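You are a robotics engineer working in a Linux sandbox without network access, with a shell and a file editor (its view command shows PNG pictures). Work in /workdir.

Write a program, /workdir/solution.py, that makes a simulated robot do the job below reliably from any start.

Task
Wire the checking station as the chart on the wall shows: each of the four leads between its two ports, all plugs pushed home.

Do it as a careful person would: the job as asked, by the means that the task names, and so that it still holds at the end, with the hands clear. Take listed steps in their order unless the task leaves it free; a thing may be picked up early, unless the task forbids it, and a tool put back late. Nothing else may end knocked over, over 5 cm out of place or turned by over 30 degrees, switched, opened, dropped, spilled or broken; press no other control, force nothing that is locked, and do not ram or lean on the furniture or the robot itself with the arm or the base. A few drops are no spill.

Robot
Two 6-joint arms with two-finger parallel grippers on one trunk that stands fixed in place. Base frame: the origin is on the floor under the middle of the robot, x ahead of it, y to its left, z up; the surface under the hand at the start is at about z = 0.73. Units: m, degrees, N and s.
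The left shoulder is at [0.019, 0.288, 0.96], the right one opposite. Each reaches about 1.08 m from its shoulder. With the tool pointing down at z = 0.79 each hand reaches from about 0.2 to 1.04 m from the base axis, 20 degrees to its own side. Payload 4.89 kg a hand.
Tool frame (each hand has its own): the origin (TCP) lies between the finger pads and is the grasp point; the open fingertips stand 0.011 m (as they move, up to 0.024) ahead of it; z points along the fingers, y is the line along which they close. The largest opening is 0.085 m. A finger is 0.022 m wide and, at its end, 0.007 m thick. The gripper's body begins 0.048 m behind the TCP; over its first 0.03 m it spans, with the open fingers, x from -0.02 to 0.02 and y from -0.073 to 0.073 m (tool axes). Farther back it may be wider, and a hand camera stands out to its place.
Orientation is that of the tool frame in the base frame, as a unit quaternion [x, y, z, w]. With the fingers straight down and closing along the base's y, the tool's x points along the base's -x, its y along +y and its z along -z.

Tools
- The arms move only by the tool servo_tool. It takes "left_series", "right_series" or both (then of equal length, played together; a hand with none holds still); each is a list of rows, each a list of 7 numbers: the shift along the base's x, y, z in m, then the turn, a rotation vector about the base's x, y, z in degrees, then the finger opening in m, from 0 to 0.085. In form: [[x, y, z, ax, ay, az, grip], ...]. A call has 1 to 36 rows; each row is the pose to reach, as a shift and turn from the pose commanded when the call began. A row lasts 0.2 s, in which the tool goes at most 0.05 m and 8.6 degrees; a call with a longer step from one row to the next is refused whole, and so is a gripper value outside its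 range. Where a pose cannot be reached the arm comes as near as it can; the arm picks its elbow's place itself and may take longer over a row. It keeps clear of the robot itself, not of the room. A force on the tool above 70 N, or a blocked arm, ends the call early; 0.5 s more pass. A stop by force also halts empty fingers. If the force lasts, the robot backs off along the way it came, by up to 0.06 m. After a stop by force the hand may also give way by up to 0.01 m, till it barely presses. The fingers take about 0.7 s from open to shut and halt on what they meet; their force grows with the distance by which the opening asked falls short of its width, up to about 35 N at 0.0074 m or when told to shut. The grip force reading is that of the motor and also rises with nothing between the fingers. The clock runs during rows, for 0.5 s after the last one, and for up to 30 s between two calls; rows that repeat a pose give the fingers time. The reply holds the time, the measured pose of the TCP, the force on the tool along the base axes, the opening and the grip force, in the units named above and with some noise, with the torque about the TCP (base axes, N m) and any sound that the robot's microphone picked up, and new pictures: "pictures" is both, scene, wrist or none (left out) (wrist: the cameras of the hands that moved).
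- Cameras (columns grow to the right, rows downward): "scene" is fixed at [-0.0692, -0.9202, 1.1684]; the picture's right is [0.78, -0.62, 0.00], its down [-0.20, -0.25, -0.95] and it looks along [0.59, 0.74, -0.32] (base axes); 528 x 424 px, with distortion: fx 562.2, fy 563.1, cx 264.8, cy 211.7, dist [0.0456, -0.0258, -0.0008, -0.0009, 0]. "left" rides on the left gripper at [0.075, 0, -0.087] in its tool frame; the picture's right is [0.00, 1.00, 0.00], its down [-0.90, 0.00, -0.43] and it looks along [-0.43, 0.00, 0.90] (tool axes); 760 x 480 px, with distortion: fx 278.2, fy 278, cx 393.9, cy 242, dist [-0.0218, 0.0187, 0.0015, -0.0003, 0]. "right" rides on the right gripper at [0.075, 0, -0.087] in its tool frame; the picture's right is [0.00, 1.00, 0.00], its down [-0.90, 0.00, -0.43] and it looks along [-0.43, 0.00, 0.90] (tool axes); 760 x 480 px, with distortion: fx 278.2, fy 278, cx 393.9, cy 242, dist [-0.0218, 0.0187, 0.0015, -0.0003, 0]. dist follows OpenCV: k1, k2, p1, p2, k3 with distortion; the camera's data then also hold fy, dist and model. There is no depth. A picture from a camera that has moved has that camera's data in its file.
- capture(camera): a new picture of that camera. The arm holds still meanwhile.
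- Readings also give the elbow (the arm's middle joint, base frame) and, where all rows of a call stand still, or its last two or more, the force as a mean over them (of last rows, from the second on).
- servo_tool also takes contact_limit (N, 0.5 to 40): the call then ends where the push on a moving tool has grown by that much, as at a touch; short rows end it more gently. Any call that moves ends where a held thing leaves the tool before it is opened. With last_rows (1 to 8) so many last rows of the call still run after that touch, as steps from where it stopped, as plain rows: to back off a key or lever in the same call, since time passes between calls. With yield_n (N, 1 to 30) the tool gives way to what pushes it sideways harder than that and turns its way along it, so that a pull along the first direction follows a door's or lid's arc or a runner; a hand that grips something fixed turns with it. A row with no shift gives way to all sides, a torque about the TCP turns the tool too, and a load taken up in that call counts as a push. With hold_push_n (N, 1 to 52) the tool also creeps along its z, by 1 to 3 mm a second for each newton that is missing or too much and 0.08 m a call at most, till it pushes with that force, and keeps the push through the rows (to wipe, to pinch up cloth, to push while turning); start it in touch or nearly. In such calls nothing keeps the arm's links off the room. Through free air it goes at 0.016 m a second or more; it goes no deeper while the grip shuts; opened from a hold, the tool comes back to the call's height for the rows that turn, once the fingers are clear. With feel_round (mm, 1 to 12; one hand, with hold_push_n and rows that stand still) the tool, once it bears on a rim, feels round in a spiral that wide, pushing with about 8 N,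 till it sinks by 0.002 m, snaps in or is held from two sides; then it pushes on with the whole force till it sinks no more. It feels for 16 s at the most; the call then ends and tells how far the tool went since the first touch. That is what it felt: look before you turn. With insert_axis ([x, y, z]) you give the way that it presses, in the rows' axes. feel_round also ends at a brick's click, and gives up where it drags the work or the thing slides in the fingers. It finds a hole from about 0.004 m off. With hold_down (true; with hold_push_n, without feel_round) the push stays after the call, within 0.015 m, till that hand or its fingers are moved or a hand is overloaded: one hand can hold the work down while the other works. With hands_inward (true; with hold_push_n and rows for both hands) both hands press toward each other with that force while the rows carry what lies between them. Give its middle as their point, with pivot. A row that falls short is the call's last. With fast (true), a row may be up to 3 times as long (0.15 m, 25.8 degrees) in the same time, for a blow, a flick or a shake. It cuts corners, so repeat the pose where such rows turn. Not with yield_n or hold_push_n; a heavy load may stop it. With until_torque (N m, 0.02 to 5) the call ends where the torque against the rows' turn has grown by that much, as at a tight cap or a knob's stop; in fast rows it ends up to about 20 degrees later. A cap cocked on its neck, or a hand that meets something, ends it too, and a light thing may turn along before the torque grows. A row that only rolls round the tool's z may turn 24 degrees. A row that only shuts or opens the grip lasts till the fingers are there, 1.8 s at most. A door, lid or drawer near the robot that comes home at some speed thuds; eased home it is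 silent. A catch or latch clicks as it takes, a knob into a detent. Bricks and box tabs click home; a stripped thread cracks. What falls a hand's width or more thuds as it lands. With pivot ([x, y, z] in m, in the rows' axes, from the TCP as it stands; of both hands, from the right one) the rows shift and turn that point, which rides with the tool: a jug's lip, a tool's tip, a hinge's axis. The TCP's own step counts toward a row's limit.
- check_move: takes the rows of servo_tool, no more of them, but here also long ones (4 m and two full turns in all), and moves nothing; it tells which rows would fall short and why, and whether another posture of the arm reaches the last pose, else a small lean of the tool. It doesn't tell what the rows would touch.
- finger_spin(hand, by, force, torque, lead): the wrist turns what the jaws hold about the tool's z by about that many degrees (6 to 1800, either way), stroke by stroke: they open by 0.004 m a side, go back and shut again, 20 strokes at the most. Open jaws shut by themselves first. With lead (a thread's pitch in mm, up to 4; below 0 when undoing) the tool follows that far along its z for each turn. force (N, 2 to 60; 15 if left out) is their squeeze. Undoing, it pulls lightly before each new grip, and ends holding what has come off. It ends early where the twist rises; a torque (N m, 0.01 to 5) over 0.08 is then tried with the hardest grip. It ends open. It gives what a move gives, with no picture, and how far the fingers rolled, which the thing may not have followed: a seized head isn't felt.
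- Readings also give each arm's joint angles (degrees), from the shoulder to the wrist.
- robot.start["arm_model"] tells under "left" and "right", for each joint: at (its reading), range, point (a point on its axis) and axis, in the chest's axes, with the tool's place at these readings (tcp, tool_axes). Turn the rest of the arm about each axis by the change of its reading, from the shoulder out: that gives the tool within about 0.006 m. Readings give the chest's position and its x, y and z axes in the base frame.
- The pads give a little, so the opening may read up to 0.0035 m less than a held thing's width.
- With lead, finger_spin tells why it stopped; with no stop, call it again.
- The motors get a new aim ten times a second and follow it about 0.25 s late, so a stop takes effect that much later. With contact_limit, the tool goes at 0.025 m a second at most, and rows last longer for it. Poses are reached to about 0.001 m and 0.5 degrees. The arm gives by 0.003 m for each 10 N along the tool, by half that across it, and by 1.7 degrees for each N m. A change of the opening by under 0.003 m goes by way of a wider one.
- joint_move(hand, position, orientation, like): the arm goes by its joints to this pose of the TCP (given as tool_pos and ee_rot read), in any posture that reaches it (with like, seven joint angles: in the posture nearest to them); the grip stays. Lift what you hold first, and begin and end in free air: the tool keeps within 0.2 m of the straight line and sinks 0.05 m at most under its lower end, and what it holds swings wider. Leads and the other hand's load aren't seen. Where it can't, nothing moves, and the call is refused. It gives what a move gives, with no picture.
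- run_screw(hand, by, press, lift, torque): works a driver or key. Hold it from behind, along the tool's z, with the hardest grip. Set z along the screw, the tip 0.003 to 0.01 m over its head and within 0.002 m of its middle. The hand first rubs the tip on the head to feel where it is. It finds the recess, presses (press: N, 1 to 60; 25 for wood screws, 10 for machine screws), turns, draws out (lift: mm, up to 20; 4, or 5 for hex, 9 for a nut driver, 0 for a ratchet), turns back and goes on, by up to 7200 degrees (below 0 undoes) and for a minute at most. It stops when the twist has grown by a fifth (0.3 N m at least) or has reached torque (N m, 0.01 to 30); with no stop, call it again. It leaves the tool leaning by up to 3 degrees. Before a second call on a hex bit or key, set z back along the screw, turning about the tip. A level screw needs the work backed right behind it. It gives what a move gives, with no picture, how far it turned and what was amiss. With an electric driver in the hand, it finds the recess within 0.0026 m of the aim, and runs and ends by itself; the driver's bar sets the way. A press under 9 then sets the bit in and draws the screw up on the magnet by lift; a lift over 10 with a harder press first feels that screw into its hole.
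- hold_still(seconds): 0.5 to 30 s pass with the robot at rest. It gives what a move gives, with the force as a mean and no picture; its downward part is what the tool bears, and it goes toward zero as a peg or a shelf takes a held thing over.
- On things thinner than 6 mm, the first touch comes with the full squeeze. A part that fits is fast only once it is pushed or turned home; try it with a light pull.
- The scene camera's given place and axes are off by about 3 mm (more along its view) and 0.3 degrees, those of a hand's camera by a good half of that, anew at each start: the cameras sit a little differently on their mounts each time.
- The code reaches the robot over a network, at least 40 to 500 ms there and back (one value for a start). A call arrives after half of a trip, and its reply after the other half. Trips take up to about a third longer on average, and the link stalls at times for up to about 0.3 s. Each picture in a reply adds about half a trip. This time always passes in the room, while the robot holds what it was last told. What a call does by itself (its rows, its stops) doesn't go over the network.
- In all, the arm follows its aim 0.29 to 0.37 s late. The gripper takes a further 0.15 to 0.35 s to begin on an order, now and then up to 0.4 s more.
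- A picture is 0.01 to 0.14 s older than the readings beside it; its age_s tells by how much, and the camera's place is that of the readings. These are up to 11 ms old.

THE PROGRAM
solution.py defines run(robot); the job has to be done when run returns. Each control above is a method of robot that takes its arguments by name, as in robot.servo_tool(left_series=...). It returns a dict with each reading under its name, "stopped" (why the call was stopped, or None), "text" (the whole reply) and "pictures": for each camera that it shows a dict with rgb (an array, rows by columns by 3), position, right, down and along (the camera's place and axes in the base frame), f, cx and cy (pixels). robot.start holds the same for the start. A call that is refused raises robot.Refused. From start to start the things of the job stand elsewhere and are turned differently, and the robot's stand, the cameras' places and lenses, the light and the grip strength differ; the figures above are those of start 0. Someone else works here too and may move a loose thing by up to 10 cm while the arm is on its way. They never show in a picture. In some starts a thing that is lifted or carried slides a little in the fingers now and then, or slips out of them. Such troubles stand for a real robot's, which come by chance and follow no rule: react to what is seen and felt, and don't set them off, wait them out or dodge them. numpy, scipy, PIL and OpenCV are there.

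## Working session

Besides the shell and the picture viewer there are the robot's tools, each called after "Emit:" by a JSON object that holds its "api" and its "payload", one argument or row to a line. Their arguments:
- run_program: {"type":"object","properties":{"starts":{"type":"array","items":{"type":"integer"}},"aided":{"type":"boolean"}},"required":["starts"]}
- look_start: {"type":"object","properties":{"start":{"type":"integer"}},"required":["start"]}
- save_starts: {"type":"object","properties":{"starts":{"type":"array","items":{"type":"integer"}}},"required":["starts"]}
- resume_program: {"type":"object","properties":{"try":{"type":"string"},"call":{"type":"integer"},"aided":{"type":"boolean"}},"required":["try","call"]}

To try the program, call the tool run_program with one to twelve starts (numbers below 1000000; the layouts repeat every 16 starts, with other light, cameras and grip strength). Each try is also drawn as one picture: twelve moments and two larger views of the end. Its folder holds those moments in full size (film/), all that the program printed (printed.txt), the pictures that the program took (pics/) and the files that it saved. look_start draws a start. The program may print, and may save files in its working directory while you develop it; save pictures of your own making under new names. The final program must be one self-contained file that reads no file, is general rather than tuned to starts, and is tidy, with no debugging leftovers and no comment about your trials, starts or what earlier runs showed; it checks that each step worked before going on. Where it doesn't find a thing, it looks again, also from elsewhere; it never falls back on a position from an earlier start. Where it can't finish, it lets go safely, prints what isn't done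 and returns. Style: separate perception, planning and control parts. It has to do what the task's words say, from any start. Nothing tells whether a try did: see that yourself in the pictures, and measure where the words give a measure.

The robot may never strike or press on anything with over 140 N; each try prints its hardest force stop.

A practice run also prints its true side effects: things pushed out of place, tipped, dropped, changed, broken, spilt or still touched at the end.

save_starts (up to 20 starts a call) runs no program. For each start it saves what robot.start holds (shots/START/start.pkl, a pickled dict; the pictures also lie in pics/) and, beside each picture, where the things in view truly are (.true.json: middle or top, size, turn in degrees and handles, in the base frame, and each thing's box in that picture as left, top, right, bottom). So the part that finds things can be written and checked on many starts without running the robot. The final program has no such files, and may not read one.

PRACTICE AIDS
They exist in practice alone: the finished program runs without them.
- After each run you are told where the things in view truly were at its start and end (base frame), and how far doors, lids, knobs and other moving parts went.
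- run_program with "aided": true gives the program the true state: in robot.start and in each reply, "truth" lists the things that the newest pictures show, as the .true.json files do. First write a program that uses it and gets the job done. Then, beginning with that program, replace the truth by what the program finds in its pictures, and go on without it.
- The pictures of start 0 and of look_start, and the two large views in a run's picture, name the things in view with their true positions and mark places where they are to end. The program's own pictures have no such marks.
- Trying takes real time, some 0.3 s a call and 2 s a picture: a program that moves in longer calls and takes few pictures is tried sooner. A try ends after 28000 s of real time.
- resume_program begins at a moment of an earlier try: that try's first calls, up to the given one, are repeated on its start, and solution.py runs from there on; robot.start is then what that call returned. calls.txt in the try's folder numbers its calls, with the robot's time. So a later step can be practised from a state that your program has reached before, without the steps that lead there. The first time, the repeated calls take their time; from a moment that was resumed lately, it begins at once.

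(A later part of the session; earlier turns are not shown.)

```bash
cd /workdir && cat src/d_control.py
```

```text
# ======================================================================================================
# Control
# ======================================================================================================

class Setback(Exception):
    """A step did not work out; the hands have to let go and look again."""


class Hands:
    """Moves the hands through poses given in a frame, and keeps the robot's last reply."""

    def __init__(self, robot):
        self.robot = robot
        self.reading = robot.start
        self.frame = Frame()
        self.mounts = {hand: np.zeros(6) for hand in HANDS}
        self.grip = {hand: NARROW for hand in HANDS}
        self.yaw = {hand: 0.0 for hand in HANDS}
        self.snapped = False

    def pose(self, hand):
        """The measured pose; its yaw runs on past a half turn as the wrist does."""
        axes = self.frame.axes.T @ Rotation.from_quat(self.reading[hand + "_ee_rot"]).as_matrix()
        pose = pose_from(self.frame.local(self.reading[hand + "_tool_pos"]), axes @ TOOL_DOWN)
        pose[3] = self.yaw[hand] = self.yaw[hand] + wrapped(pose[3] - self.yaw[hand])
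        return pose

    def width(self, hand):
        return self.reading[hand + "_width"]

    def force(self, hand):
        return np.array(self.reading.get(hand + "_mean force", self.reading[hand + "_wrist_force"])) @ self.frame.axes

    def servo(self, hand, rows, **options):
        rows = [[*map(float, row), float(self.grip[hand])] for row in rows]
        self.reading = self.robot.servo_tool(**{hand + "_series": rows}, **options)
        self.snapped |= "snap" in str(self.reading.get("heard", ""))
        return self.reading["stopped"]

    def follow(self, hand, poses, **options):
        start = self.pose(hand)
        turns = Rotation.from_matrix(attitude(poses) @ attitude(start).T).as_rotvec(degrees=True)
        rows = list(np.hstack([(poses[:, :3] - start[:3]) @ self.frame.axes.T, turns @ self.frame.axes.T]))
        return self.servo(hand, rows + rows[-1:], **options)

    def move(self, hand, waypoints, stride=0.04, **options):
        """Go through the waypoints. Returns why the robot stopped early, or None."""
        poses = np.vstack([self.pose(hand), between([self.pose(hand), *waypoints], stride)])
        for first in range(1, len(poses), 20):
            stopped = self.follow(hand, poses[first:first + 20], **options)
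            if stopped:
                return stopped.split(";")[0]
            errors = np.abs(poses[:first + 20] - self.pose(hand)) @ [1, 1, 1, 0.002, 0.002, 0.002]
            if errors[-1] > 0.016 and "out of reach" in self.reading["text"]:
                back = poses[errors.argmin()::-1][:12]
                self.follow(hand, between([self.pose(hand), *back], stride)[:30])
                return "the arm fell short"
        return None

    def must_move(self, hand, waypoints, stride=0.04, **options):
        stopped = self.move(hand, waypoints, stride, **options)
        if stopped:
            raise Setback(stopped)

    def settle(self, hand, pose):
        """Take out what is left of the error after a move."""
        for _ in range(3):
            error = self.pose(hand) - pose
            if np.linalg.norm(error[:3]) < 0.0005 and np.abs(error[3:]).max() < 0.6:
                break
            self.must_move(hand, [pose])

    def nudge(self, hand, shift, still=3):
        """Shift the commanded pose, which under load is not the measured one, and wait there."""
        return self.servo(hand, [[*(self.frame.axes @ shift), 0, 0, 0]] * (1 + still))

    def fingers(self, hand, opening):
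        self.grip[hand] = opening
        self.nudge(hand, np.zeros(3), still=2)

    def look(self, hand):
        return View(self.robot.capture(camera=hand)["pictures"][hand], self.frame, self.mounts[hand])

    def feel_in(self, hand, radius, push):
        """Feel round on the plate for the hole, then push along the port's axis."""
        return self.servo(hand, [[0] * 6] * 4, hold_push_n=push, feel_round=radius,
                          insert_axis=[float(v) for v in self.frame.axes[:, 0]])


class Job:
    """The wiring job, step by step."""

    BENCH_HEIGHT = 0.73
    LOOKOUTS = {"left": 0.59, "right": 0.10}
    TUG = 6.0           # N; a pull on a lead stays under the force that draws a plug out
    MOST_STEPS = 45

    def __init__(self, robot):
        self.hands = Hands(robot)
        self.space = self.planner = None
        self.hand = "right"     # the hand that moved last
        self.in_port = False    # whether the plug in its fingers sticks in a port
        self.firm = set()       # ports whose plugs did not give when pushed once more
        self.idle = 0           # surveys that showed nothing that could be done

    # ---- getting about -------------------------------------------------------------------------------

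    def adopt(self, frame, ports):
        self.hands.frame = frame
        arms = {hand: Arm(hand, self.hands.robot.start, frame) for hand in HANDS}
        self.space = Workspace(arms, ports)
        self.planner = Planner(self.space)

    def go(self, hand, goal, opening=None, stride=0.04, heights=TRAVEL_HEIGHTS, **options):
        """Travel to a pose by a way that touches nothing; the fingers take the opening on the way."""
        start = self.hands.pose(hand)
        if opening is not None:
            self.hands.grip[hand] = opening
        width = max(self.hands.grip[hand], NARROW)
        waypoints = self.space.route(hand, start, goal, width, heights)
        if waypoints is None and HIGH in heights and start[2] < HIGH - 0.01:
            way_out = [start, np.array([min(start[0], -0.06), *start[1:]])]
            way_out.append(at_height(way_out[-1], HIGH))
            if self.space.hand_clearance(between(way_out), width).min() > 0.002:
                self.hands.move(hand, way_out[1:], 0.02, contact_limit=15)
                waypoints = self.space.route(hand, self.hands.pose(hand), goal, width, heights)
        if waypoints is None:
            raise Setback("no free way for the %s hand" % hand)
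        self.hands.must_move(hand, waypoints, stride, **options)

    def park(self, hand):
        goal = self.space.arms[hand].parked
        if np.linalg.norm(self.hands.pose(hand)[:3] - goal[:3]) > 0.02:
            self.go(hand, goal, NARROW)

    def engage(self, hand):
        """Make this hand the working one; the other gets out of its way."""
        self.hand = other_hand(hand)
        self.park(self.hand)
        self.hand = hand
        return hand

    # ---- finding the station -------------------------------------------------------------------------

    def find_station(self):
        """Find the count button from high over the bench; it tells roughly where the station stands."""
        hands = self.hands
        height = self.BENCH_HEIGHT + 0.33
        hands.must_move("left", [at_height(hands.pose("left"), height), np.array([*PARKED["left"], 0, 0, 0])])
        for x, y, lean in ((0.47, -0.35, 25.0), (0.47, -0.15, 35.0), (0.42, -0.5, 10.0), (0.42, 0.05, 25.0)):
            hands.must_move("right", [at_height(hands.pose("right"), height), np.array([x, y, height, 0, lean, 0])])
            cap = find_button(hands.look("right"), self.BENCH_HEIGHT + BUTTON_CAP[2])
            if cap is not None:
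                ports = {port: np.array([0.0, y, PORT_HEIGHT]) for port, y in PORT_ALONG.items()}
                self.adopt(Frame(cap - BUTTON_CAP), ports)
                return
        raise Setback("the station was not found")

    def sight_ports(self, hand, pose):
        """The ports' holes as seen from this pose; none if the hand cannot get there."""
        if self.space.hand_clearance(pose[None], NARROW)[0] < 0.014 or not self.space.reaches(hand, pose[None])[0]:
            return []
        try:
            self.go(hand, pose, NARROW)
        except Setback:
            return []
        view = self.hands.look(hand)
        pixels = {port: find_hole(view, place, LEAD_OF[port], 0.012) for port, place in self.space.ports.items()}
        return [Sighting(hand, view.picture, port, pixel) for port, pixel in pixels.items() if pixel is not None]

    def measure_ports(self):
        """Look at the ports from several sides, which gives both their places and the cameras' mount errors."""
        sightings = []
        angles = [(0, 48, 0), (-30, 32, 20), (0, 24, 0), (30, 32, -20)]
        for round_, distance in enumerate((0.205, 0.2, 0.225)):
            for hand, along in (("right", 0.13), ("left", 0.47)):
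                self.engage(hand)
                target = np.array([0.0, along + (0.0, 0.04, -0.03)[round_], PORT_HEIGHT])
                for pose in (viewing_pose(target, distance, *angle) for angle in angles):
                    sightings += self.sight_ports(hand, pose)
            if not sightings:
                continue
            station, ports, mounts, misses = fit_ports(sightings, self.hands.frame)
            sightings = [sighting for sighting, miss in zip(sightings, misses) if miss < 1.5]
            views = [{id(s.picture) for s in sightings if s.hand == hand} for hand in HANDS]
            if min(map(len, views)) >= 3 and {s.port for s in sightings} == set(PORT_ALONG):
                self.hands.mounts = mounts
                self.adopt(station, ports)
                return
        raise Setback("not all ports were found")

    # ---- finding the plugs ---------------------------------------------------------------------------

    def bench_from(self, hand, pose):
        self.hand = hand
        self.go(hand, pose, NARROW)
        return BenchMap(self.hands.look(hand), self.space.fixtures())

    def surest(self, plugs):
        """One sighting of each loose plug: that which fits best and was seen most from above."""
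        def merit(plug):
            return plug.quality + 0.004 * len(plug.cable) - abs(plug.pose[1] - plug.map.view.position[1])

        chosen = []
        for plug in sorted(plugs, key=merit, reverse=True):
            same = [other for other in chosen if other.lead == plug.lead]
            if len(same) < len(self.space.free_ports(plug.lead)) and all(
                    np.linalg.norm(other.pose[:2] - plug.pose[:2]) > 0.015 for other in same):
                chosen.append(plug)
        return chosen

    def layout_of(self, loose, benches):
        """The loose plugs, the seated ones, and for a plug that is unseen a stand-in where its cable leads."""
        def followed(lead, pose):
            return max((bench.follow(lead, pose) for bench in benches), key=lambda plug: len(plug.cable))

        seated = [followed(LEAD_OF[port], home_pose(place))
                  for port, place in self.space.ports.items() if port in self.space.seated]
        seated = [plug if self.space.free_ports(plug.lead) else plug._replace(cable=plug.cable[:50]) for plug in seated]
        known = [[plug for plug in loose + seated if plug.lead == lead] for lead in CHART]
        stand_ins = [far_end(followed(plugs[0].lead, plugs[0].pose)) for plugs in known if len(plugs) == 1]
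        return Layout(loose + list(filter(None, stand_ins)), seated)

    def survey(self):
        """Find the leads from above, from more places if some plugs are missing."""
        leads = [lead for lead in CHART if self.space.free_ports(lead)]
        order = self.hand, other_hand(self.hand)
        benches = [self.bench_from(hand, lookout_pose(self.LOOKOUTS[hand])) for hand in order]
        plugs = [plug for bench in benches for lead in leads for plug in bench.plugs(lead)]
        for along, out in ((0.345, -0.03), (0.78, 0.04), (-0.08, 0.04)):
            if len(self.surest(plugs)) == len(PORT_ALONG) - len(self.space.seated):
                break
            hand = self.engage(self.space.hands_for(along)[0])
            benches.append(self.bench_from(hand, lookout_pose(along, out)))
            plugs += [plug for lead in leads for plug in benches[-1].plugs(lead)]
            self.park(hand)
        return self.layout_of(self.surest(plugs), benches)

    # ---- handling a lead -----------------------------------------------------------------------------

    def lower(self, hand, pose):
        """Bring the fingertips down to the pose, or to just over what they meet on the way."""
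        hands = self.hands
        hands.must_move(hand, [shifted(pose, [0, 0, 0.016])], 0.02)
        touched = hands.move(hand, [pose], 0.003, contact_limit=4)
        for _ in range(3):
            if not touched and hands.force(hand)[2] < 2.0:
                break
            touched = hands.nudge(hand, np.array([0.0, 0.0, 0.0012]))
        if hands.pose(hand)[2] > pose[2] + 0.0045:
            raise Setback("the fingers came down on something")

    def withdraw(self, hand, opening=NARROW):
        """Let go and lift the hand clear."""
        self.hands.fingers(hand, opening)
        self.hands.must_move(hand, [at_height(self.hands.pose(hand), TRAVEL_HEIGHT)], 0.02)

    def tow(self, tow):
        """Pinch a cable and draw it along the bench."""
        hand, hands = tow.hand, self.hands
        self.planner.towed.append(tow)
        self.go(hand, at_height(tow.pinch, TRAVEL_HEIGHT), tow.opening)
        self.lower(hand, tow.pinch)
        hands.fingers(hand, 0.0)
        if not 0.0015 < hands.width(hand) < 0.0055:
            raise Setback("the fingers did not close on the %s cable" % tow.lead)
        hands.must_move(hand, [shifted(tow.pinch, TOW_LIFT), shifted(tow.goal, TOW_LIFT),
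                               shifted(tow.goal, [0, 0, 0.007])], 0.005, contact_limit=self.TUG)
        self.withdraw(hand)

    def look_closely(self, hand, plug):
        pose = plug_up_close(self.hands.look(hand), plug, self.space.fixtures())
        if pose is None:
            raise Setback("the %s plug is not where it was seen" % plug.lead)
        return pose

    def check_grip(self, hand, lead):
        if abs(self.hands.width(hand) - KIND[lead].width) > 0.002:
            raise Setback("the fingers do not hold the %s plug" % lead)

    def take(self, pick):
        """Grip a plug across its body and lift it. Returns the TCP's height as the fingers closed."""
        hand, hands = pick.hand, self.hands
        self.planner.missed.append(pick.plug.pose)
        self.go(hand, at_height(pick.grasp, TRAVEL_HEIGHT - 0.012), pick.opening)
        grasp = turned_near(grasp_pose(self.look_closely(hand, pick.plug)), pick.grasp)
        self.lower(hand, grasp)
        hands.fingers(hand, 0.0)
        self.check_grip(hand, pick.plug.lead)
        height = hands.pose(hand)[2]
        hands.must_move(hand, [at_height(grasp, TRAVEL_HEIGHT)], 0.012, contact_limit=self.TUG)
        self.planner.missed.pop()
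        return height

    def push(self, hand, distance):
        """Push the held plug along the ports' axis until it bears hard. Returns how far it went."""
        start = self.hands.pose(hand)
        self.hands.move(hand, [shifted(start, [distance + 0.011, 0.0, 0.0])], 0.002, contact_limit=17)
        return self.hands.pose(hand)[0] - start[0]

    def press_home(self, hand, port, gap):
        """Grip squarely a plug that sticks in its port, and push it. Returns how far it went."""
        hands, lead = self.hands, LEAD_OF[port]
        pose = plugging_pose(self.space.ports[port], lead, gap)
        hands.must_move(hand, [pose], 0.004, contact_limit=self.TUG)
        hands.settle(hand, pose)
        hands.fingers(hand, 0.0)
        if hands.width(hand) < 0.008:
            self.space.seated.discard(port)
            raise Setback("no plug sticks in %s" % port)
        return self.push(hand, gap)

    def insert(self, pick, grip_height):
        """Carry the held plug to its port, push it home and let go."""
        hands, hand, port, lead = self.hands, pick.hand, pick.port, pick.plug.lead
        if pick.way:
            hands.must_move(hand, pick.way, 0.02, contact_limit=self.TUG)
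        gap, opening = KIND[lead].pin + 0.01, KIND[lead].width + 0.012
        front = plugging_pose(self.space.ports[port], lead, gap, grip_height)
        self.go(hand, at_height(front, TRAVEL_HEIGHT), stride=0.015, heights=CARRYING_HEIGHTS, contact_limit=self.TUG)
        hands.must_move(hand, [front], 0.005, contact_limit=self.TUG)
        hands.settle(hand, front)
        self.check_grip(hand, lead)
        hands.snapped = False
        self.push(hand, gap)
        square = hands.snapped and hands.pose(hand)[0] < -0.0215     # any nearer, the fingers touch the plate
        if not hands.snapped:
            self.check_grip(hand, lead)
            hands.feel_in(hand, 5, 16)
        if not hands.snapped:
            self.push(hand, 0.0)
        if not hands.snapped:
            hands.move(hand, [front], 0.005)
            raise Setback("the %s plug did not go into %s" % (lead, port))
        self.space.seated.add(port)
        self.in_port = True
        if not square:
            hands.fingers(hand, opening)
            self.press_home(hand, port, 0.001)
        self.withdraw(hand, opening)

    def recover(self, hand):
        """After a setback: put down what the hand carries, let go and get clear."""
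        hands = self.hands
        pose = hands.pose(hand)
        if hands.grip[hand] == 0.0:
            if hands.width(hand) > 0.008 and pose[2] > 0.04 and not self.in_port:
                hands.move(hand, [np.array([min(pose[0], -0.11), *pose[1:]])], 0.005, contact_limit=self.TUG)
                hands.move(hand, [at_height(hands.pose(hand), GRIP_HEIGHT + 0.002)], 0.005, contact_limit=4)
            hands.fingers(hand, max(NARROW, hands.width(hand) + 0.01))
        pose = hands.pose(hand)
        if pose[2] < 0.14:
            up = at_height(pose, max(pose[2], TRAVEL_HEIGHT))
            hands.move(hand, [up, np.array([min(up[0], -0.07), *up[1:]])], 0.005, contact_limit=15)

    # ---- the whole job -------------------------------------------------------------------------------

    def inspect(self):
        """Look down on each seated plug. Returns the ports whose plugs are not plainly home, with their gaps."""
        doubtful = {}
        for port, place in self.space.ports.items():
            if port in self.space.seated - self.firm:
                hand = self.engage(self.space.hands_for(place[1])[0])
                self.go(hand, checking_pose(place[1]), NARROW)
                misfit = plug_misfit(self.hands.look(hand), LEAD_OF[port], place)
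                if misfit is None or abs(misfit[0]) > 0.0015 or abs(misfit[1]) > 0.0025:
                    doubtful[port] = 0.002 if misfit is None else max(misfit[0], 0.0)
        return doubtful

    def try_plug(self, port, gap):
        """Push once more on a plug that is in doubt; it is firm if it does not give."""
        place, lead = self.space.ports[port], LEAD_OF[port]
        hand, opening = self.engage(self.space.hands_for(place[1])[0]), KIND[lead].width + 0.012
        self.go(hand, at_height(plugging_pose(place, lead, gap), TRAVEL_HEIGHT), opening)
        self.in_port = True
        if self.press_home(hand, port, gap) < 0.0012:
            self.firm.add(port)
        self.withdraw(hand, opening)

    def advance(self):
        """Do the next step. Returns True when all plugs are in and checked."""
        self.in_port = False
        if len(self.space.seated) < len(PORT_ALONG):
            self.planner.layout = None
            step = self.planner.next_step(self.survey())
            if step is not None:
                self.firm.clear()
                self.engage(step.hand)
                if isinstance(step, Tow):
                    self.tow(step)
                else:
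                    self.insert(step, self.take(step))
                return False
            self.idle += 1
        doubtful = self.inspect()
        for port, gap in doubtful.items():
            self.try_plug(port, gap)
        return not doubtful and len(self.space.seated) == len(PORT_ALONG)

    def wire(self):
        """Returns whether the station is wired and checked."""
        self.find_station()
        self.measure_ports()
        for _ in range(self.MOST_STEPS):
            try:
                if self.advance():
                    return True
            except (Setback, self.hands.robot.Refused) as setback:
                print("Setback:", setback)
                self.recover(self.hand)
            if self.idle >= 3:
                break
        return False

    def finish(self):
        """Leave both hands empty and clear of the work."""
        if self.space:
            for hand in (self.hand, other_hand(self.hand)):
                self.recover(hand)
                self.park(hand)


def run(robot):
    job, wired = Job(robot), False
    try:
        try:
            wired = job.wire()
        finally:
            job.finish()
    except (Setback, robot.Refused) as setback:
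        print("Stopped:", setback)
    empty = [port for port in PORT_ALONG if not job.space or port not in job.space.seated]
    if wired:
        print("All four leads are plugged in and checked.")
    elif empty:
        print("Not done: no plug in " + ", ".join(empty))
    else:
        print("Not done: the plugs are in, but not all were seen or felt to be home.")
```

```bash
cd /workdir && sed -n 280,335p src/c_planning.py; cat dev/hook.py; cat dev/build.sh
```

```text
    def besides(self, lead):
        """Points along all the other leads."""
        return np.vstack([course for other, course in self.courses.items() if other != lead])

    def is_apart(self, lead, points):
        """Whether the other leads keep off these points, by more where they may hang in the air."""
        return all(distance_from(course, points).min() > (0.013 if self.anchor(other) is None else 0.025)
                   for other, course in self.courses.items() if other != lead)


def spine(plug_pose, back=SLEEVE_END, ahead=0.02):
    """Points along the axis of a plug, or of each of several."""
    plug_pose = plug_pose[..., None, :]
    return plug_pose[..., :2] + np.linspace(-back, ahead, 12)[:, None] * heading(plug_pose[..., 3])[..., :2]


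def distance_from(obstacle, points):
    """Each point's distance from the nearest point of the obstacle, up to 0.1."""
    return np.minimum(cKDTree(obstacle).query(points, distance_upper_bound=0.1)[0], 0.1)


def nearness(obstacle, shapes, touching, clear):
    """For each shape, given by its points: 1 if it is touching the obstacle, down to 0 if it is clear of it."""
    return 1.0 - ramp(distance_from(obstacle, shapes).min(axis=-1), touching, clear)


def trailed(plug_pose, length, goals):
    """Where a plug comes to lie when its cable, held this far from it, is drawn to each goal; how far it goes."""
    poses = np.broadcast_to(plug_pose, (len(goals), 6)).copy()
    sleeve = poses[:, :2] - heading(poses[:, 3])[:, :2] * SLEEVE_END
    lines = sleeve - goals
    drawn = np.maximum(np.linalg.norm(lines, axis=1) - 0.95 * length, 0.0)
    askew = np.radians(wrapped(poses[:, 3] - yaw_of(lines)))
    yaws = yaw_of(lines) + np.degrees(2 * np.arctan(np.tan(askew / 2) * np.exp(-drawn / 0.035)))
    poses[:, :2] = sleeve + (heading(yaws) * SLEEVE_END - heading(yaw_of(lines)) * drawn[:, None])[:, :2]
    poses[:, 3] = wrapped(yaws)
    return poses, drawn


def loop_between(left, right):
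    """Points all over the place that a lead takes up once it is plugged in at these places along the row."""
    depth = HALF_BODY + SLEEVE_END + 0.87 * np.sqrt(CABLE_LENGTH ** 2 - (left - right) ** 2) / 2
    out, across = np.mgrid[0:1:30j, -1:1:31j]
    points = np.stack([-out * depth, (left + right + across * (left - right)) / 2], axis=-1)
    return points[out ** 3 + across ** 2 <= 1]


def laying(port, yaw):
    """Where the free plug comes to lie when a hanging lead is laid out at this yaw toward a port; the hand's way."""
    spot = np.array([-0.11, port[1], 0.0]) - heading(yaw) * 0.275
    way = [np.array([*(spot + heading(yaw) * far)[:2], height, yaw, LEAN, 0.0]) for far, height in LAYING_ARC]
    way.append(np.array([-0.08, port[1], 0.12, yaw / 2, LEAN, 0.0]))
    return np.array([*spot, wrapped(yaw + 180.0), 0.0, 0.0]), way


Landing = namedtuple("Landing", "port pose way awkwardness")


# ---- development instrumentation (not part of the final program) ----
import pickle as _pk, time as _time, traceback as _tb
_LOG=open('log.txt','w'); _REC=[]; _S={}
def _p(*a): print(*a,file=_LOG,flush=True)
def _f(v,n=4): return np.round(np.asarray(v,float),n).tolist()
def _truth(H,hand,reply):
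    T=[t for t in reply.get('truth',[]) if 'plug' in t['name']]
    if not T: return None
    pose=H.pose(hand); t=min(T,key=lambda t:np.linalg.norm(H.frame.local(t['centre'])-pose[:3])); d=H.frame.local(t['centre'])-pose[:3]
    if np.linalg.norm(d)<.09:
        u=heading(pose[3]); _p('      truth',t['name'][:5],'ahead %.1f side %.1f above %.1f yaw %.0f tilt %s'%(d@u*1e3,np.cross(u,d)[2]*1e3,d[2]*1e3,wrapped(t['yaw']+90-pose[3]),t['tilt']),t['foot_top_z'])
    return T
_servo=Hands.servo
def _servo2(s,hand,rows,**o):
    r=_servo(s,hand,rows,**o); _S['n']=_S.get('n',0)+1; p=s.pose(hand); R=s.reading
    extra=[l for l in R['text'].split('\n') if 'went since' in l or 'heard' in l or 'short' in l]
    _p('   #%d t%.0f %s %s %s F%s w%.4f %s %s %s'%(_S['n'],R['time'],hand[0],_f(p[:3]),_f(p[3:],1),_f(s.force(hand),1),s.width(hand),{k:v for k,v in o.items() if k!='insert_axis'} or '',(r or '')[:110],extra or ''))
    return r
Hands.servo=_servo2
def _look2(s,hand):
    _S['n']=_S.get('n',0)+1
    reply=s.robot.capture(camera=hand); v=View(reply['pictures'][hand],s.frame,s.mounts[hand]); import sys
    who=sys._getframe(1).f_code.co_name; _p('   #%d look %d %s %s'%(_S['n'],len(_REC),hand,who)); T=_truth(s,hand,reply)
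    d=dict(v.picture); d['rgb']=cv2.imencode('.png',v.rgb)[1]; J=_S['job']
    _REC.append(dict(pic=d,origin=s.frame.origin,yaw=float(yaw_of(s.frame.axes[:,0])),mount=s.mounts[hand],hand=hand,who=who,pose=s.pose(hand),truth=T,n=_S['n'],width=s.width(hand),
        seated=set(J.space.seated) if J.planner else set(),ports=J.space.ports if J.planner else None,step=_S.get('step')))
    return v
Hands.look=_look2
def _wrap(cls,name,show):
    f=getattr(cls,name)
    def g(s,*a,**k):
        t=_time.process_time()
        try: r=f(s,*a,**k)
        except Setback as e:
            if _S.get('e') is not e: _p('SETBACK in',name,e); _S.setdefault('steps',[]).append('!')
            _S['e']=e; raise
        m=show(s,a,r)
        if m: _p(name,'(%.1fs)'%(_time.process_time()-t),m)
        return r
    setattr(cls,name,g)
def _plug(p): return '%s(%.3f,%.3f,%.0f q%.2f n%d)'%(p.lead,*p.pose[[0,1,3]],p.quality,len(p.cable))
def _step(s,a,r):
    if isinstance(r,Pick): m='PICK %s %s -> %s open %.3f'%(r.hand,_plug(r.plug),r.port,r.opening); _S['step']=('pick',r.plug.lead,r.plug.pose,r.port,r.way[1] if r.way else None); m=('L' if r.way else 'P')+m[1:]+' cost 0 %s over %s'%(_f(r.way[1][[0,1,3]],2) if r.way else '',s.layout.over(r.plug.lead))
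    elif r: m='T %s %s %s -> %s'%(r.hand,r.lead,_f(r.pinch[[0,1,3,4]],3),_f(r.goal[[0,1,3]],3)); _S['step']=('tow',r.lead,r.pinch,r.goal)
    else: m='NONE'
    _S.setdefault('steps',[]).append(m[0]+('' if s.fussy else '?')); return m+('' if s.fussy else ' NOT FUSSY')
_wrap(Planner,'next_step',_step)
_wrap(Job,'survey',lambda s,a,r:' '.join(map(_plug,r.loose)))
_wrap(Job,'look_closely',lambda s,a,r:_plug(a[1]._replace(pose=r)))
_wrap(Job,'take',lambda s,a,r:str(r and _f(r)))
_wrap(Job,'inspect',lambda s,a,r:'doubt '+str({k:float(round(v*1e3,1)) for k,v in r.items()}))
_wrap(Job,'press_home',lambda s,a,r:_S['steps'].append('h') or 'went %.4f'%r)
_push=Job.push
def _push2(s,hand,d):
    if 'truth' in s.hands.robot.start and d>.005: s.hands.look(hand)
    return _push(s,hand,d)
Job.push=_push2
_feel=Hands.feel_in
def _feel2(s,*a): _S['steps'].append('f'); return _feel(s,*a)
Hands.feel_in=_feel2
_wrap(Job,'insert',lambda s,a,r:'done')
_wrap(Job,'tow',lambda s,a,r:'done')
_wrap(Job,'measure_ports',lambda s,a,r:str((_f(s.hands.frame.origin),_f(yaw_of(s.hands.frame.axes[:,0]),2),[_f(p[1]) for p in s.space.ports.values()],{h:_f(m) for h,m in s.hands.mounts.items()})))
_init=Job.__init__
def _init2(s,robot): _init(s,robot); _S['job']=s
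Job.__init__=_init2
_run=run
import builtins as _b
def print(*a,**k):
    if a and a[0]=='Setback:': return
    _b.print(*a,**k)
def run(robot):
    try: _run(robot)
    except Exception: _p(_tb.format_exc()); print(_tb.format_exc()[-300:])
    finally:
        import resource; print(''.join(_S.get('steps',[])),'%dMB'%(resource.getrusage(0).ru_maxrss//1024)); _pk.dump((robot.start['arm_model'],{k:robot.start[k] for k in ('chest position','chest axes')},_REC),open('rec.pkl','wb'))
#!/bin/bash
cd /workdir
if [ "$1" = final ]; then cat src/*.py > solution.py; else cat src/*.py dev/hook.py > solution.py; fi
python3 -m pyflakes solution.py 2>/dev/null; python3 -m py_compile solution.py; date
```

```bash
cd /workdir && cat src/b_perception.py
```

```text
# ======================================================================================================
# Perception
# ======================================================================================================

class View:
    """A picture with its camera's place in a frame, corrected by the mount error (shift, rotation vector)."""

    def __init__(self, picture, frame, mount=np.zeros(6)):
        self.picture = picture
        self.rgb = np.asarray(picture["rgb"])
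        u, _, vt = np.linalg.svd(np.array([picture["right"], picture["down"], picture["along"]], float))
        axes = u @ vt
        self.position = frame.local(picture["position"] + mount[:3] @ axes)
        self.axes = Rotation.from_rotvec(mount[3:], degrees=True).as_matrix() @ axes @ frame.axes
        self.focal = np.array([picture["f"], picture.get("fy", picture["f"])], float)
        self.centre = np.array([picture["cx"], picture["cy"]], float)
        self.dist = np.array(picture.get("dist", np.zeros(5)), float)

    def project(self, points):
        """Pixels (column, row) of points; far outside the picture for those behind the camera."""
        seen = (np.asarray(points, float) - self.position) @ self.axes.T
        depth = np.maximum(seen[..., 2], 1e-6)
        x, y = np.clip(seen[..., 0] / depth, -3, 3), np.clip(seen[..., 1] / depth, -3, 3)
        k1, k2, p1, p2, k3 = self.dist
        r2 = x * x + y * y
        gain = 1 + r2 * (k1 + r2 * (k2 + r2 * k3))
        bent = np.stack([x * gain + 2 * p1 * x * y + p2 * (r2 + 2 * x * x),
                         y * gain + 2 * p2 * x * y + p1 * (r2 + 2 * y * y)], axis=-1)
        return np.where(((seen[..., 2] > 0.01) & (r2 < 4))[..., None], bent * self.focal + self.centre, -1e3)

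    def on_level(self, pixel, height):
        """The point at this height that a pixel shows."""
        matrix = np.array([[self.focal[0], 0, self.centre[0]], [0, self.focal[1], self.centre[1]], [0, 0, 1]])
        x, y = cv2.undistortPoints(np.array(pixel, float).reshape(1, 1, 2), matrix, self.dist)[0, 0]
        ray = np.array([x, y, 1.0]) @ self.axes
        return self.position + ray * (height - self.position[2]) / ray[2]

    def sample(self, pixels):
        pixels = pixels.astype(np.float32)
        return cv2.remap(self.rgb, pixels[..., 0], pixels[..., 1], cv2.INTER_CUBIC).astype(np.float32)

    def shows(self, pixels):
        """Which pixels lie in the picture and clear of the hand's own fingers (opened by 0.035 at most)."""
        height, width = self.rgb.shape[:2]
        u, v = pixels[..., 0], pixels[..., 1]
        x, y = (u - self.centre[0]) / self.focal[0], (v - self.centre[1]) / self.focal[1]
        fingers = (y > 0.04) & (np.abs(x) < np.maximum(0.29, 0.29 + 1.6 * (y - 0.17)))
        return (u > 2) & (v > 2) & (u < width - 3) & (v < height - 3) & ~fingers


def box_corners(box):
    return np.array([[x, y, z] for x in box[0:2] for y in box[2:4] for z in box[4:6]])


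def ramp(value, low, high):
    return np.clip((value - low) / (high - low), 0.0, 1.0)


def find_button(view, height):
    """The middle of the count button's green cap, known by the yellow box round it; None if it is not seen."""
    hue, saturation, value = cv2.split(cv2.cvtColor(cv2.GaussianBlur(view.rgb, (0, 0), 1), cv2.COLOR_RGB2HSV))
    green = (hue >= 45) & (hue <= 85) & (saturation > 100) & (value > 25)
    yellow = (hue >= 17) & (hue <= 35) & (saturation > 150) & (value > 40)
    count, _, stats, centres = cv2.connectedComponentsWithStats(green.astype(np.uint8))
    for blob in sorted(range(1, count), key=lambda k: -stats[k, 4]):
        left, top, width, rows, area = stats[blob]
        around = yellow[max(top - rows, 0):top + 2 * rows, max(left - width, 0):left + 2 * width]
        rim = np.array([[left - 2, top + rows + 2], [left + width + 2, top + rows + 2]], float)
        if area > 60 and around.sum() > area and view.shows(rim).all():
            return view.on_level(centres[blob], height)
    return None


def find_hole(view, guess, lead, reach):
    """The pixel of a port's dark hole within reach of the guess, on the plane of the fronts; else None."""
    step, half_rows, half_columns = 0.00025, 38, 46
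    count = int(reach / step) + half_columns
    z, y = np.mgrid[-count:count + 1, -count:count + 1] * step
    pixels = view.project(guess + np.stack([np.zeros_like(y), y, z], axis=-1))
    sight = guess - view.position
    if not view.shows(pixels[count, count]) or sight[0] < 0.45 * np.linalg.norm(sight):
        return None
    z, y = np.mgrid[-half_rows:half_rows + 1, -half_columns:half_columns + 1] * step
    half_width, half_height = KIND[lead].hole
    if half_width == half_height:
        plate = np.hypot(y, z) > half_width
    else:
        plate = (np.abs(y) > half_width) | (np.abs(z) > half_height)
    template = cv2.GaussianBlur(plate.astype(np.float32), (0, 0), 2.5)
    match = cv2.matchTemplate(view.sample(pixels).mean(axis=2), template, cv2.TM_CCOEFF_NORMED)
    row, column = np.unravel_index(match.argmax(), match.shape)
    if match[row, column] < 0.85 or not (0 < row < match.shape[0] - 1 and 0 < column < match.shape[1] - 1):
        return None

    def peak(before, at, after):
        return 0.5 * (before - after) / (before - 2 * at + after)

    offset = [0.0, column + peak(*match[row, column - 1:column + 2]) + half_columns - count,
              row + peak(*match[row - 1:row + 2, column]) + half_rows - count]
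    return view.project(guess + np.array(offset) * step)


Sighting = namedtuple("Sighting", "hand picture port pixel")


def fit_ports(sightings, frame):
    """The ports' places and both cameras' mount errors that explain the sightings best.

    The ports share one line, given by its shift and yaw within the frame. Returns the station's frame,
    the ports in it, the mount errors and each sighting's miss in pixels.
    """
    names = list(PORT_ALONG)
    along = np.array([PORT_ALONG[name] for name in names])
    spread = np.array([2.5, 2.5, 2.5, 0.25, 0.25, 0.25] * len(HANDS) + [30, 30, 10, 3] + [0.1] * len(names))

    def unpack(x):
        mounts = {hand: x[6 * k:6 * k + 6] * [1e-3, 1e-3, 1e-3, 1, 1, 1] for k, hand in enumerate(HANDS)}
        station = Frame(frame.base(x[12:15] * 1e-3), yaw_of(frame.axes[:, 0]) + x[15])
        ports = {name: np.array([0.0, y, PORT_HEIGHT]) for name, y in zip(names, along + x[16:] * 1e-3)}
        return station, ports, mounts

    def misses(x):
        station, ports, mounts = unpack(x)
        views = {id(s.picture): s for s in sightings}
        views = {key: View(s.picture, station, mounts[s.hand]) for key, s in views.items()}
        return np.array([views[id(s.picture)].project(ports[s.port]) - s.pixel for s in sightings])

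    best = least_squares(lambda x: np.concatenate([misses(x).ravel() / 0.25, x / spread]),
                         np.zeros(len(spread)), loss="soft_l1", f_scale=2.0).x
    return (*unpack(best), np.linalg.norm(misses(best), axis=1))


def plug_misfit(view, lead, port):
    """How far the outer end of a plug's body stands out from and beside its place at home, seen from above.

    None if no such plug is seen in the port.
    """
    step, span = 0.0005, 7
    x, y = np.meshgrid(np.arange(-0.045, -0.013, step), np.arange(-0.02, 0.0201, step), indexing="ij")
    pixels = view.project(port + np.stack([x, y, np.full_like(x, KIND[lead].height / 2 - 0.002)], axis=-1))
    rgb, inner = view.sample(pixels), np.abs(y[0]) < 0.015
    beside = ndimage.median_filter(np.median(rgb[:, ~inner], axis=1, keepdims=True), (15, 1, 1), mode="nearest")
    colour = np.median(rgb[(x > -0.023) & (np.abs(y) < 0.004)], axis=0)
    contrast = colour - beside
    share = ((rgb - beside) * contrast).sum(axis=-1) / np.maximum((contrast ** 2).sum(axis=-1), 1.0)
    body = ramp(share, 0.3, 0.7) * inner
    rise = np.convolve(body.sum(axis=1) * step, np.repeat([1.0, -1.0], span) / span, "valid")
    likeness = colour_likeness(colour / np.maximum(np.median(beside, axis=(0, 1)), 1.0))[lead]
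    if not view.shows(pixels).all() or rise.max() < 0.003 or likeness < 0.1:
        return None
    end = rise.argmax() + span
    edges = np.repeat([-1.0, 1.0, 0.0, 1.0, -1.0], [4, 4, round(KIND[lead].width / step) - 8, 4, 4])
    fit = ndimage.convolve1d(share[end + 2:end + 12].mean(axis=0), edges, mode="nearest")
    return np.array([-BODY_END - (x[end, 0] - step / 2), y[0, fit.argmax()] + step / 2])


def colour_likeness(rgb):
    """How much each pixel looks like each lead (0 to 1), given colours in which the background is 1."""
    red, green, blue = np.moveaxis(np.asarray(rgb, np.float32), -1, 0)
    brightest, darkest = reduce(np.maximum, (red, green, blue)), reduce(np.minimum, (red, green, blue))
    return {
        "red": ramp((red - np.maximum(green, blue)) / (brightest + 0.3), 0.08, 0.36),
        "blue": ramp((blue - red) / (brightest + 0.3), 0.08, 0.36),
        "white": ramp(darkest, 1.04, 1.2),
        "black": ramp(1 - brightest - 1.5 * (brightest - darkest - 0.05).clip(0), 0.27, 0.57),
    }


@lru_cache
def plug_outline(lead):
    """Points round a plug's top face, body and sleeve, about the body's middle with x toward the pin."""
    half = np.array([HALF_BODY, KIND[lead].width / 2, KIND[lead].height / 2])
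    signs = box_corners([-1, 1, -1, 1, -1, 1])
    rounding = 0.0015
    body = np.vstack([signs * (half - rounding * (1 - axis)) for axis in np.eye(3)])
    top = signs[signs[:, 2] > 0] * (half - [rounding, rounding, 0.0])
    angles = np.linspace(0, 2 * np.pi, 8, endpoint=False)
    sleeve = np.vstack([np.stack([np.full(8, x), radius * np.cos(angles), radius * np.sin(angles)], axis=1)
                        for x, radius in ((-HALF_BODY, 0.0042), (-SLEEVE_END, 0.003))])
    return top, body, sleeve


def best_near(pose, score):
    """The level pose near this one that scores best, and its score."""
    best = score(pose)
    for shift, turn in ((0.003, 12.0), (0.0015, 6.0), (0.0006, 2.5), (0.0003, 1.0)):
        for _ in range(6):
            steps = [[*(heading(pose[3] + side) * shift), 0, 0, 0] for side in (0, 90, 180, 270)]
            trials = pose + np.array(steps + [[0, 0, 0, turn, 0, 0], [0, 0, 0, -turn, 0, 0]])
            scores = [score(trial) for trial in trials]
            if max(scores) <= best:
                break
            best, pose = max(scores), trials[int(np.argmax(scores))]
    return pose, best


Plug = namedtuple("Plug", "lead pose quality cable map")
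TRACE_STEP = 0.004      # between the points of a plug's cable


class BenchMap:
    """A picture laid out on the bench's plane, with how much each cell looks like each lead (0 to 1)."""

    LEVEL = 0.003

    def __init__(self, view, fixtures, bounds=BENCH, cell=0.001):
        self.view, self.cell = view, cell
        self.corner = np.array([bounds[0], bounds[2]])
        x, y = np.ogrid[bounds[0]:bounds[1]:cell, bounds[2]:bounds[3]:cell]
        pixels = np.vstack([view.project(np.stack(np.broadcast_arrays(strip, y, self.LEVEL), axis=-1))
                            for strip in np.array_split(x, 16)], dtype=np.float32)
        hidden = np.zeros(pixels.shape[:2], np.uint8)
        for box in fixtures:
            self.fill(hidden, box_corners(box + [-0.001, 0.002, -0.002, 0.002, 0.0, 0.002]))
        on_bench = (x >= BENCH[0]) & (x <= BENCH[1]) & (y >= BENCH[2]) & (y <= BENCH[3])
        self.seen = view.shows(pixels) & on_bench & (hidden == 0)
        rgb = self.evened(view.sample(pixels)) if self.seen.mean() > 0.05 else np.ones((*hidden.shape, 3))
        self.likeness = {lead: layer * self.seen for lead, layer in colour_likeness(rgb).items()}
        self.occupied = reduce(np.maximum, self.likeness.values())

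    def evened(self, rgb):
        """The colours in proportion to those of the bare bench."""
        rgb = cv2.GaussianBlur(rgb / np.median(rgb[self.seen], axis=0), (0, 0), 0.0006 / self.cell)
        dark = reduce(np.logical_or, (layer > 0.4 for lead, layer in colour_likeness(
            rgb / self.brightness(rgb, self.seen)).items() if lead != "white"))
        room = cv2.distanceTransform((~(dark & self.seen)).astype(np.uint8), cv2.DIST_L2, cv2.DIST_MASK_PRECISE)
        bare = self.seen & (room * self.cell > 0.007)
        return rgb / self.brightness(rgb, bare if bare.any() else self.seen)

    def votes(self, lead, part=np.s_[:]):
        """How much each cell speaks for a plug of this lead, from -1 to 1; other leads may hide it."""
        layer = self.likeness[lead][part]
        return (2 * layer - 1 + 0.7 * (self.occupied[part] - layer)) * self.seen[part]

    def brightness(self, rgb, bare):
        """The bare bench's brightness round each cell, which follows the shadows on it."""
        skip = int(round(0.003 / self.cell))
        nearest = ndimage.distance_transform_edt(~bare[::skip, ::skip], return_distances=False, return_indices=True)
        grey = np.clip(rgb[::skip, ::skip].mean(axis=2)[tuple(nearest)] * 128, 1, 255).astype(np.uint8)
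        return cv2.resize(cv2.medianBlur(grey, 19).astype(np.float32) / 128, bare.shape[::-1])[..., None]

    def others(self, lead):
        """How much each cell looks like any lead but this one."""
        return reduce(np.maximum, (layer for other, layer in self.likeness.items() if other != lead))

    def cells(self, points):
        """The cells (row, column, unrounded) in which points appear, whatever their height."""
        points, eye = np.asarray(points, float), self.view.position
        stretch = (eye[2] - self.LEVEL) / np.maximum(eye[2] - points[..., 2:], 0.01)
        return (eye[:2] + (points[..., :2] - eye[:2]) * stretch - self.corner) / self.cell

    def fill(self, canvas, points, origin=(0, 0)):
        outline = cv2.convexHull(np.round((self.cells(points) - origin)[:, ::-1] * 16).astype(np.int32))
        cv2.fillConvexPoly(canvas, outline, 255, cv2.LINE_AA, 4)

    def read(self, layer, places):
        """A layer's values at places (x, y) on the bench."""
        cells = (np.asarray(places)[..., :2] - self.corner) / self.cell
        return ndimage.map_coordinates(layer, np.moveaxis(cells, -1, 0), order=1, output=np.float32)

    def overlap(self, lead, pose):
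        """How well a plug at this pose covers the cells of its colour, from -1 to 1."""
        size = int(0.09 / self.cell)
        origin = np.clip(np.round(self.cells(pose[:3])).astype(int) - size // 2, 0, np.array(self.seen.shape) - size)
        vote = self.votes(lead, np.s_[origin[0]:origin[0] + size, origin[1]:origin[1] + size])
        top, whole = np.zeros((2, size, size), np.uint8)
        axes = attitude(pose)
        for canvas, points in zip((top, whole, whole), plug_outline(lead)):
            self.fill(canvas, pose[:3] + points @ axes.T, origin)
        if lead == "white":     # its shaded sides need not be any brighter than the bench
            return ((top * np.minimum(vote, 0)).sum() + (whole * np.maximum(vote, 0)).sum()) / max(whole.sum(), 1)
        beyond = whole.copy()   # the body has to end where the pin begins
        self.fill(beyond, pose[:3] + (plug_outline(lead)[1] + [0.005, 0.0, 0.0]) @ axes.T, origin)
        return ((whole * vote).sum() - ((beyond - whole) * np.maximum(vote, 0)).sum()) / max(whole.sum(), 1)

    def fit_plug(self, lead, pose):
        """The pose near this one at which a lying plug fits best, and its overlap."""
        return best_near(pose, lambda trial: self.overlap(lead, trial))

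    def trace(self, lead, pose):
        """Points along the cable from a plug's sleeve on, as far as it can be followed."""
        turns = np.array([-24.0, -12.0, -5.0, 0.0, 5.0, 12.0, 24.0])
        layer = np.maximum(self.likeness[lead], 0.3 * self.occupied)
        paths = (pose[:3] - heading(pose[3]) * SLEEVE_END)[None, None, :2]
        yaws, scores = np.array([pose[3] + 180.0]), np.zeros(1)
        for _ in range(int(CABLE_LENGTH / TRACE_STEP)):
            parent = np.repeat(np.arange(len(yaws)), len(turns))
            turn = np.tile(turns, len(yaws))
            yaws = yaws[parent] + turn
            ends = paths[parent, -1] + heading(yaws)[:, :2] * TRACE_STEP
            flank = heading(yaws + 90)[:, :2] * 0.0012
            gain = np.mean([self.read(layer, ends + side * flank) for side in (-1, 0, 1)], axis=0)
            scores = scores[parent] + gain - (turn / 45) ** 2
            order = np.argsort(-scores)
            _, first = np.unique(np.round(np.column_stack([ends / 0.001, yaws / 10])[order]), axis=0,
                                 return_index=True)
            keep = order[np.sort(first)[:60]]
            paths = np.concatenate([paths[parent[keep]], ends[keep, None]], axis=1)
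            yaws, scores = yaws[keep], scores[keep]
        found = np.flatnonzero(self.read(self.likeness[lead], paths[0]) > 0.3)
        gaps = np.flatnonzero(np.diff(np.concatenate([[0], found, [10 ** 6]])) > 7)
        return paths[0, :found[gaps[0] - 1] + 1 if gaps[0] else 1]

    def plugs(self, lead, tries=5):
        """The plugs of this lead that lie in view, the surest first."""
        solid = cv2.blur(self.votes(lead), (int(0.011 / self.cell),) * 2)
        rows, columns = np.indices(solid.shape, sparse=True)
        found = []
        for _ in range(tries):
            row, column = np.unravel_index(solid.argmax(), solid.shape)
            if solid[row, column] < 0.3:
                break
            height = KIND[lead].height / 2
            place = np.array([*(self.corner + np.array([row, column]) * self.cell), self.LEVEL])
            place += (self.view.position - place) * (height - self.LEVEL) / (self.view.position[2] - self.LEVEL)
            starts = [np.array([*(place + heading(yaw) * slide), yaw, 0, 0])
                      for yaw in np.arange(0.0, 180.0, 20.0) for slide in (-0.007, 0.0, 0.007)]
            pose, _ = self.fit_plug(lead, max(starts, key=lambda start: self.overlap(lead, start)))
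            ways = [self.fit_plug(lead, pose + [0, 0, 0, turn, 0, 0]) for turn in (0, 180)]
            ways = [Plug(lead, pose, quality, self.trace(lead, pose), self) for pose, quality in ways]
            plug = max(ways, key=lambda way: way.quality + 0.03 * min(len(way.cable), 20))
            apart = all(np.linalg.norm(plug.pose[:2] - other.pose[:2]) > 0.012 for other in found)
            if plug.quality > 0.35 and len(plug.cable) > 3 and apart:
                found.append(plug)
            for middle in ((row, column), self.cells(plug.pose[:3])):
                solid[np.hypot(rows - middle[0], columns - middle[1]) < 0.018 / self.cell] = -1
        return sorted(found, key=lambda plug: -plug.quality)

    def follow(self, lead, pose):
        """The plug known to be at this pose, with its cable, which sinks from there to the bench."""
        x, y = self.corner + self.cells(pose[:3]) * self.cell
        cable, eye = self.trace(lead, np.array([x, y, *pose[2:]])), self.view.position
        raised = (pose[2] - self.LEVEL) * np.exp(-(np.arange(len(cable)) * TRACE_STEP / 0.15) ** 2)
        return Plug(lead, pose, 1.0, cable + (eye[:2] - cable) * raised[:, None] / (eye[2] - self.LEVEL), self)

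    def leads_over(self, plug):
        """The leads that are seen to pass over a plug's cable."""
        points = np.linspace(plug.cable[:-1], plug.cable[1:], 4, endpoint=False).reshape(-1, 2)
        own = self.read(self.likeness[plug.lead], points)
        return [lead for lead, layer in self.likeness.items() if (self.read(layer, points) - own > 0.5).any()]


def white_plug_near(view, pose):
    """The pose near this one at which the rim of the white plug's top face shows best, and how well (up to 1)."""
    grey = np.log(cv2.GaussianBlur(view.rgb.mean(axis=2), (0, 0), 0.8) + 1.0)
    long, wide, top = HALF_BODY - 0.0007, KIND["white"].width / 2 - 0.0005, KIND["white"].height / 2 - 0.0005
    rim = np.array([[(x, side * (wide + out), top) for side in (-1, 1) for x in np.linspace(-0.9, 0.9, 13) * long]
                    + [(end * (long + out), y, top) for end in (-1, 1) for y in np.linspace(-0.9, 0.9, 8) * wide]
                    for out in (-0.0015, 0.0015)])

    def contrast(trial):
        pixels = view.project(trial[:3] + rim @ attitude(trial).T)
        inside, outside = ndimage.map_coordinates(grey, [pixels[..., 1], pixels[..., 0]], order=1)
        return np.tanh((inside - outside) / 0.2).mean()

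    return best_near(pose, contrast)


def plug_up_close(view, plug, fixtures):
    """The pose of a plug in a picture taken from just over it; None if it does not lie where it was seen before.

    In the hand's shadow the white plug may be no brighter than the bench farther off, so it is known by its edges.
    """
    if plug.lead == "white":
        (pose, quality), least = white_plug_near(view, plug.pose), 0.6
    else:
        x, y = plug.pose[:2]
        bench = BenchMap(view, fixtures, (x - 0.08, x + 0.08, y - 0.08, y + 0.08), 0.0005)
        (pose, quality), least = bench.fit_plug(plug.lead, plug.pose), 0.35
    moved = np.linalg.norm(pose[:2] - plug.pose[:2]) > 0.015 or abs(pose[3] - plug.pose[3]) > 25
    return None if moved or quality < least else pose


def far_end(plug):
    """A stand-in for the unseen plug at the other end of this plug's cable; None if too little of that is seen."""
    cable = plug.cable[::-1]
    if len(cable) < 25:
        return None
    yaw = yaw_of(cable[0] - cable[4])
    place = np.array([*cable[0], KIND[plug.lead].height / 2]) + heading(yaw) * SLEEVE_END
    return Plug(plug.lead, np.array([*place, yaw, 0.0, 0.0]), 0.0, cable, plug.map)
```

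```bash
cd /workdir && grep -n 'next_step\|SETB\|short\|meet' runs/018_start102/log.txt | cut -c1-420 | head -40; grep -n '#6[5-8]' runs/018_start102/log.txt | cut -c1-900
```

```text
27:next_step (0.3s) LICK right black(-0.096,0.267,102 q0.61 n84) -> piece counter BUTTON open 0.025 cost 0 [-0.16, -0.1, 75.0] over []
57:next_step (0.4s) T right black [-0.167, -0.116, 83.0, 0.0] -> [-0.152, -0.08, 76.396]
73:next_step (0.1s) PICK right black(-0.161,-0.121,268 q0.79 n82) -> count button OUT open 0.025 cost 0  over []
82:   #67 t180 r [-0.1611, -0.1083, 0.0313] [-89.7, 25.2, -0.4] F[-0.4, -0.8, 0.0] w0.0126 {'contact_limit': 6.0}  ["right hand out of reach, approached as far as the arm can: row 1 (row 1: the arm would meet the robot's body; short by 0.006 m and 0.0 degrees)"]
84:SETBACK in take the arm fell short
92:next_step (0.4s) T left black [-0.179, 0.063, 52.5, 0.0] -> [-0.164, 0.099, 52.5]
107:next_step (0.6s) T right black [-0.168, 0.111, 21.0, 0.0] -> [-0.097, 0.182, 21.0]
123:next_step (0.1s) PICK right black(-0.189,-0.001,246 q0.70 n81) -> count button OUT open 0.025 cost 0  over [] NOT FUSSY
151:next_step (0.1s) LICK right white(-0.236,0.309,98 q0.64 n84) -> power unit COUNTER open 0.029 cost 0 [-0.18, 0.18, 70.0] over []
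181:next_step (0.2s) PICK right white(-0.193,0.138,265 q0.67 n84) -> piece counter POWER open 0.029 cost 0  over []
206:next_step (0.1s) LICK left blue(-0.142,0.705,88 q0.72 n84) -> power unit VACUUM open 0.025 cost 0 [-0.18, 0.24, 70.0] over []
234:next_step (0.0s) PICK right blue(-0.193,0.183,262 q0.71 n84) -> thread vacuum POWER open 0.025 cost 0  over []
261:next_step (0.5s) T left red [0.031, 0.764, 70.666, 0.0] -> [-0.069, 0.764, 15.476]
277:next_step (0.1s) LICK left red(-0.028,0.797,50 q0.74 n84) -> power unit LIGHT open 0.025 cost 0 [-0.16, 0.69, -75.0] over []
307:next_step (0.0s) PICK left red(-0.194,0.763,98 q0.65 n82) -> light panel POWER open 0.025 cost 0  over []
80:   #65 t178 r [-0.1611, -0.1082, 0.0279] [-89.7, 25.2, -0.4] F[0.4, 0.0, -0.2] w0.0253 {'contact_limit': 4}  
81:   #66 t180 r [-0.1611, -0.1082, 0.0279] [-89.7, 25.2, -0.4] F[0.2, 0.0, 0.0] w0.0132   
82:   #67 t180 r [-0.1611, -0.1083, 0.0313] [-89.7, 25.2, -0.4] F[-0.4, -0.8, 0.0] w0.0126 {'contact_limit': 6.0}  ["right hand out of reach, approached as far as the arm can: row 1 (row 1: the arm would meet the robot's body; short by 0.006 m and 0.0 degrees)"]
83:   #68 t181 r [-0.1606, -0.1076, 0.0285] [-89.7, 25.2, -0.4] F[0.9, -0.3, 0.7] w0.0126   
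```

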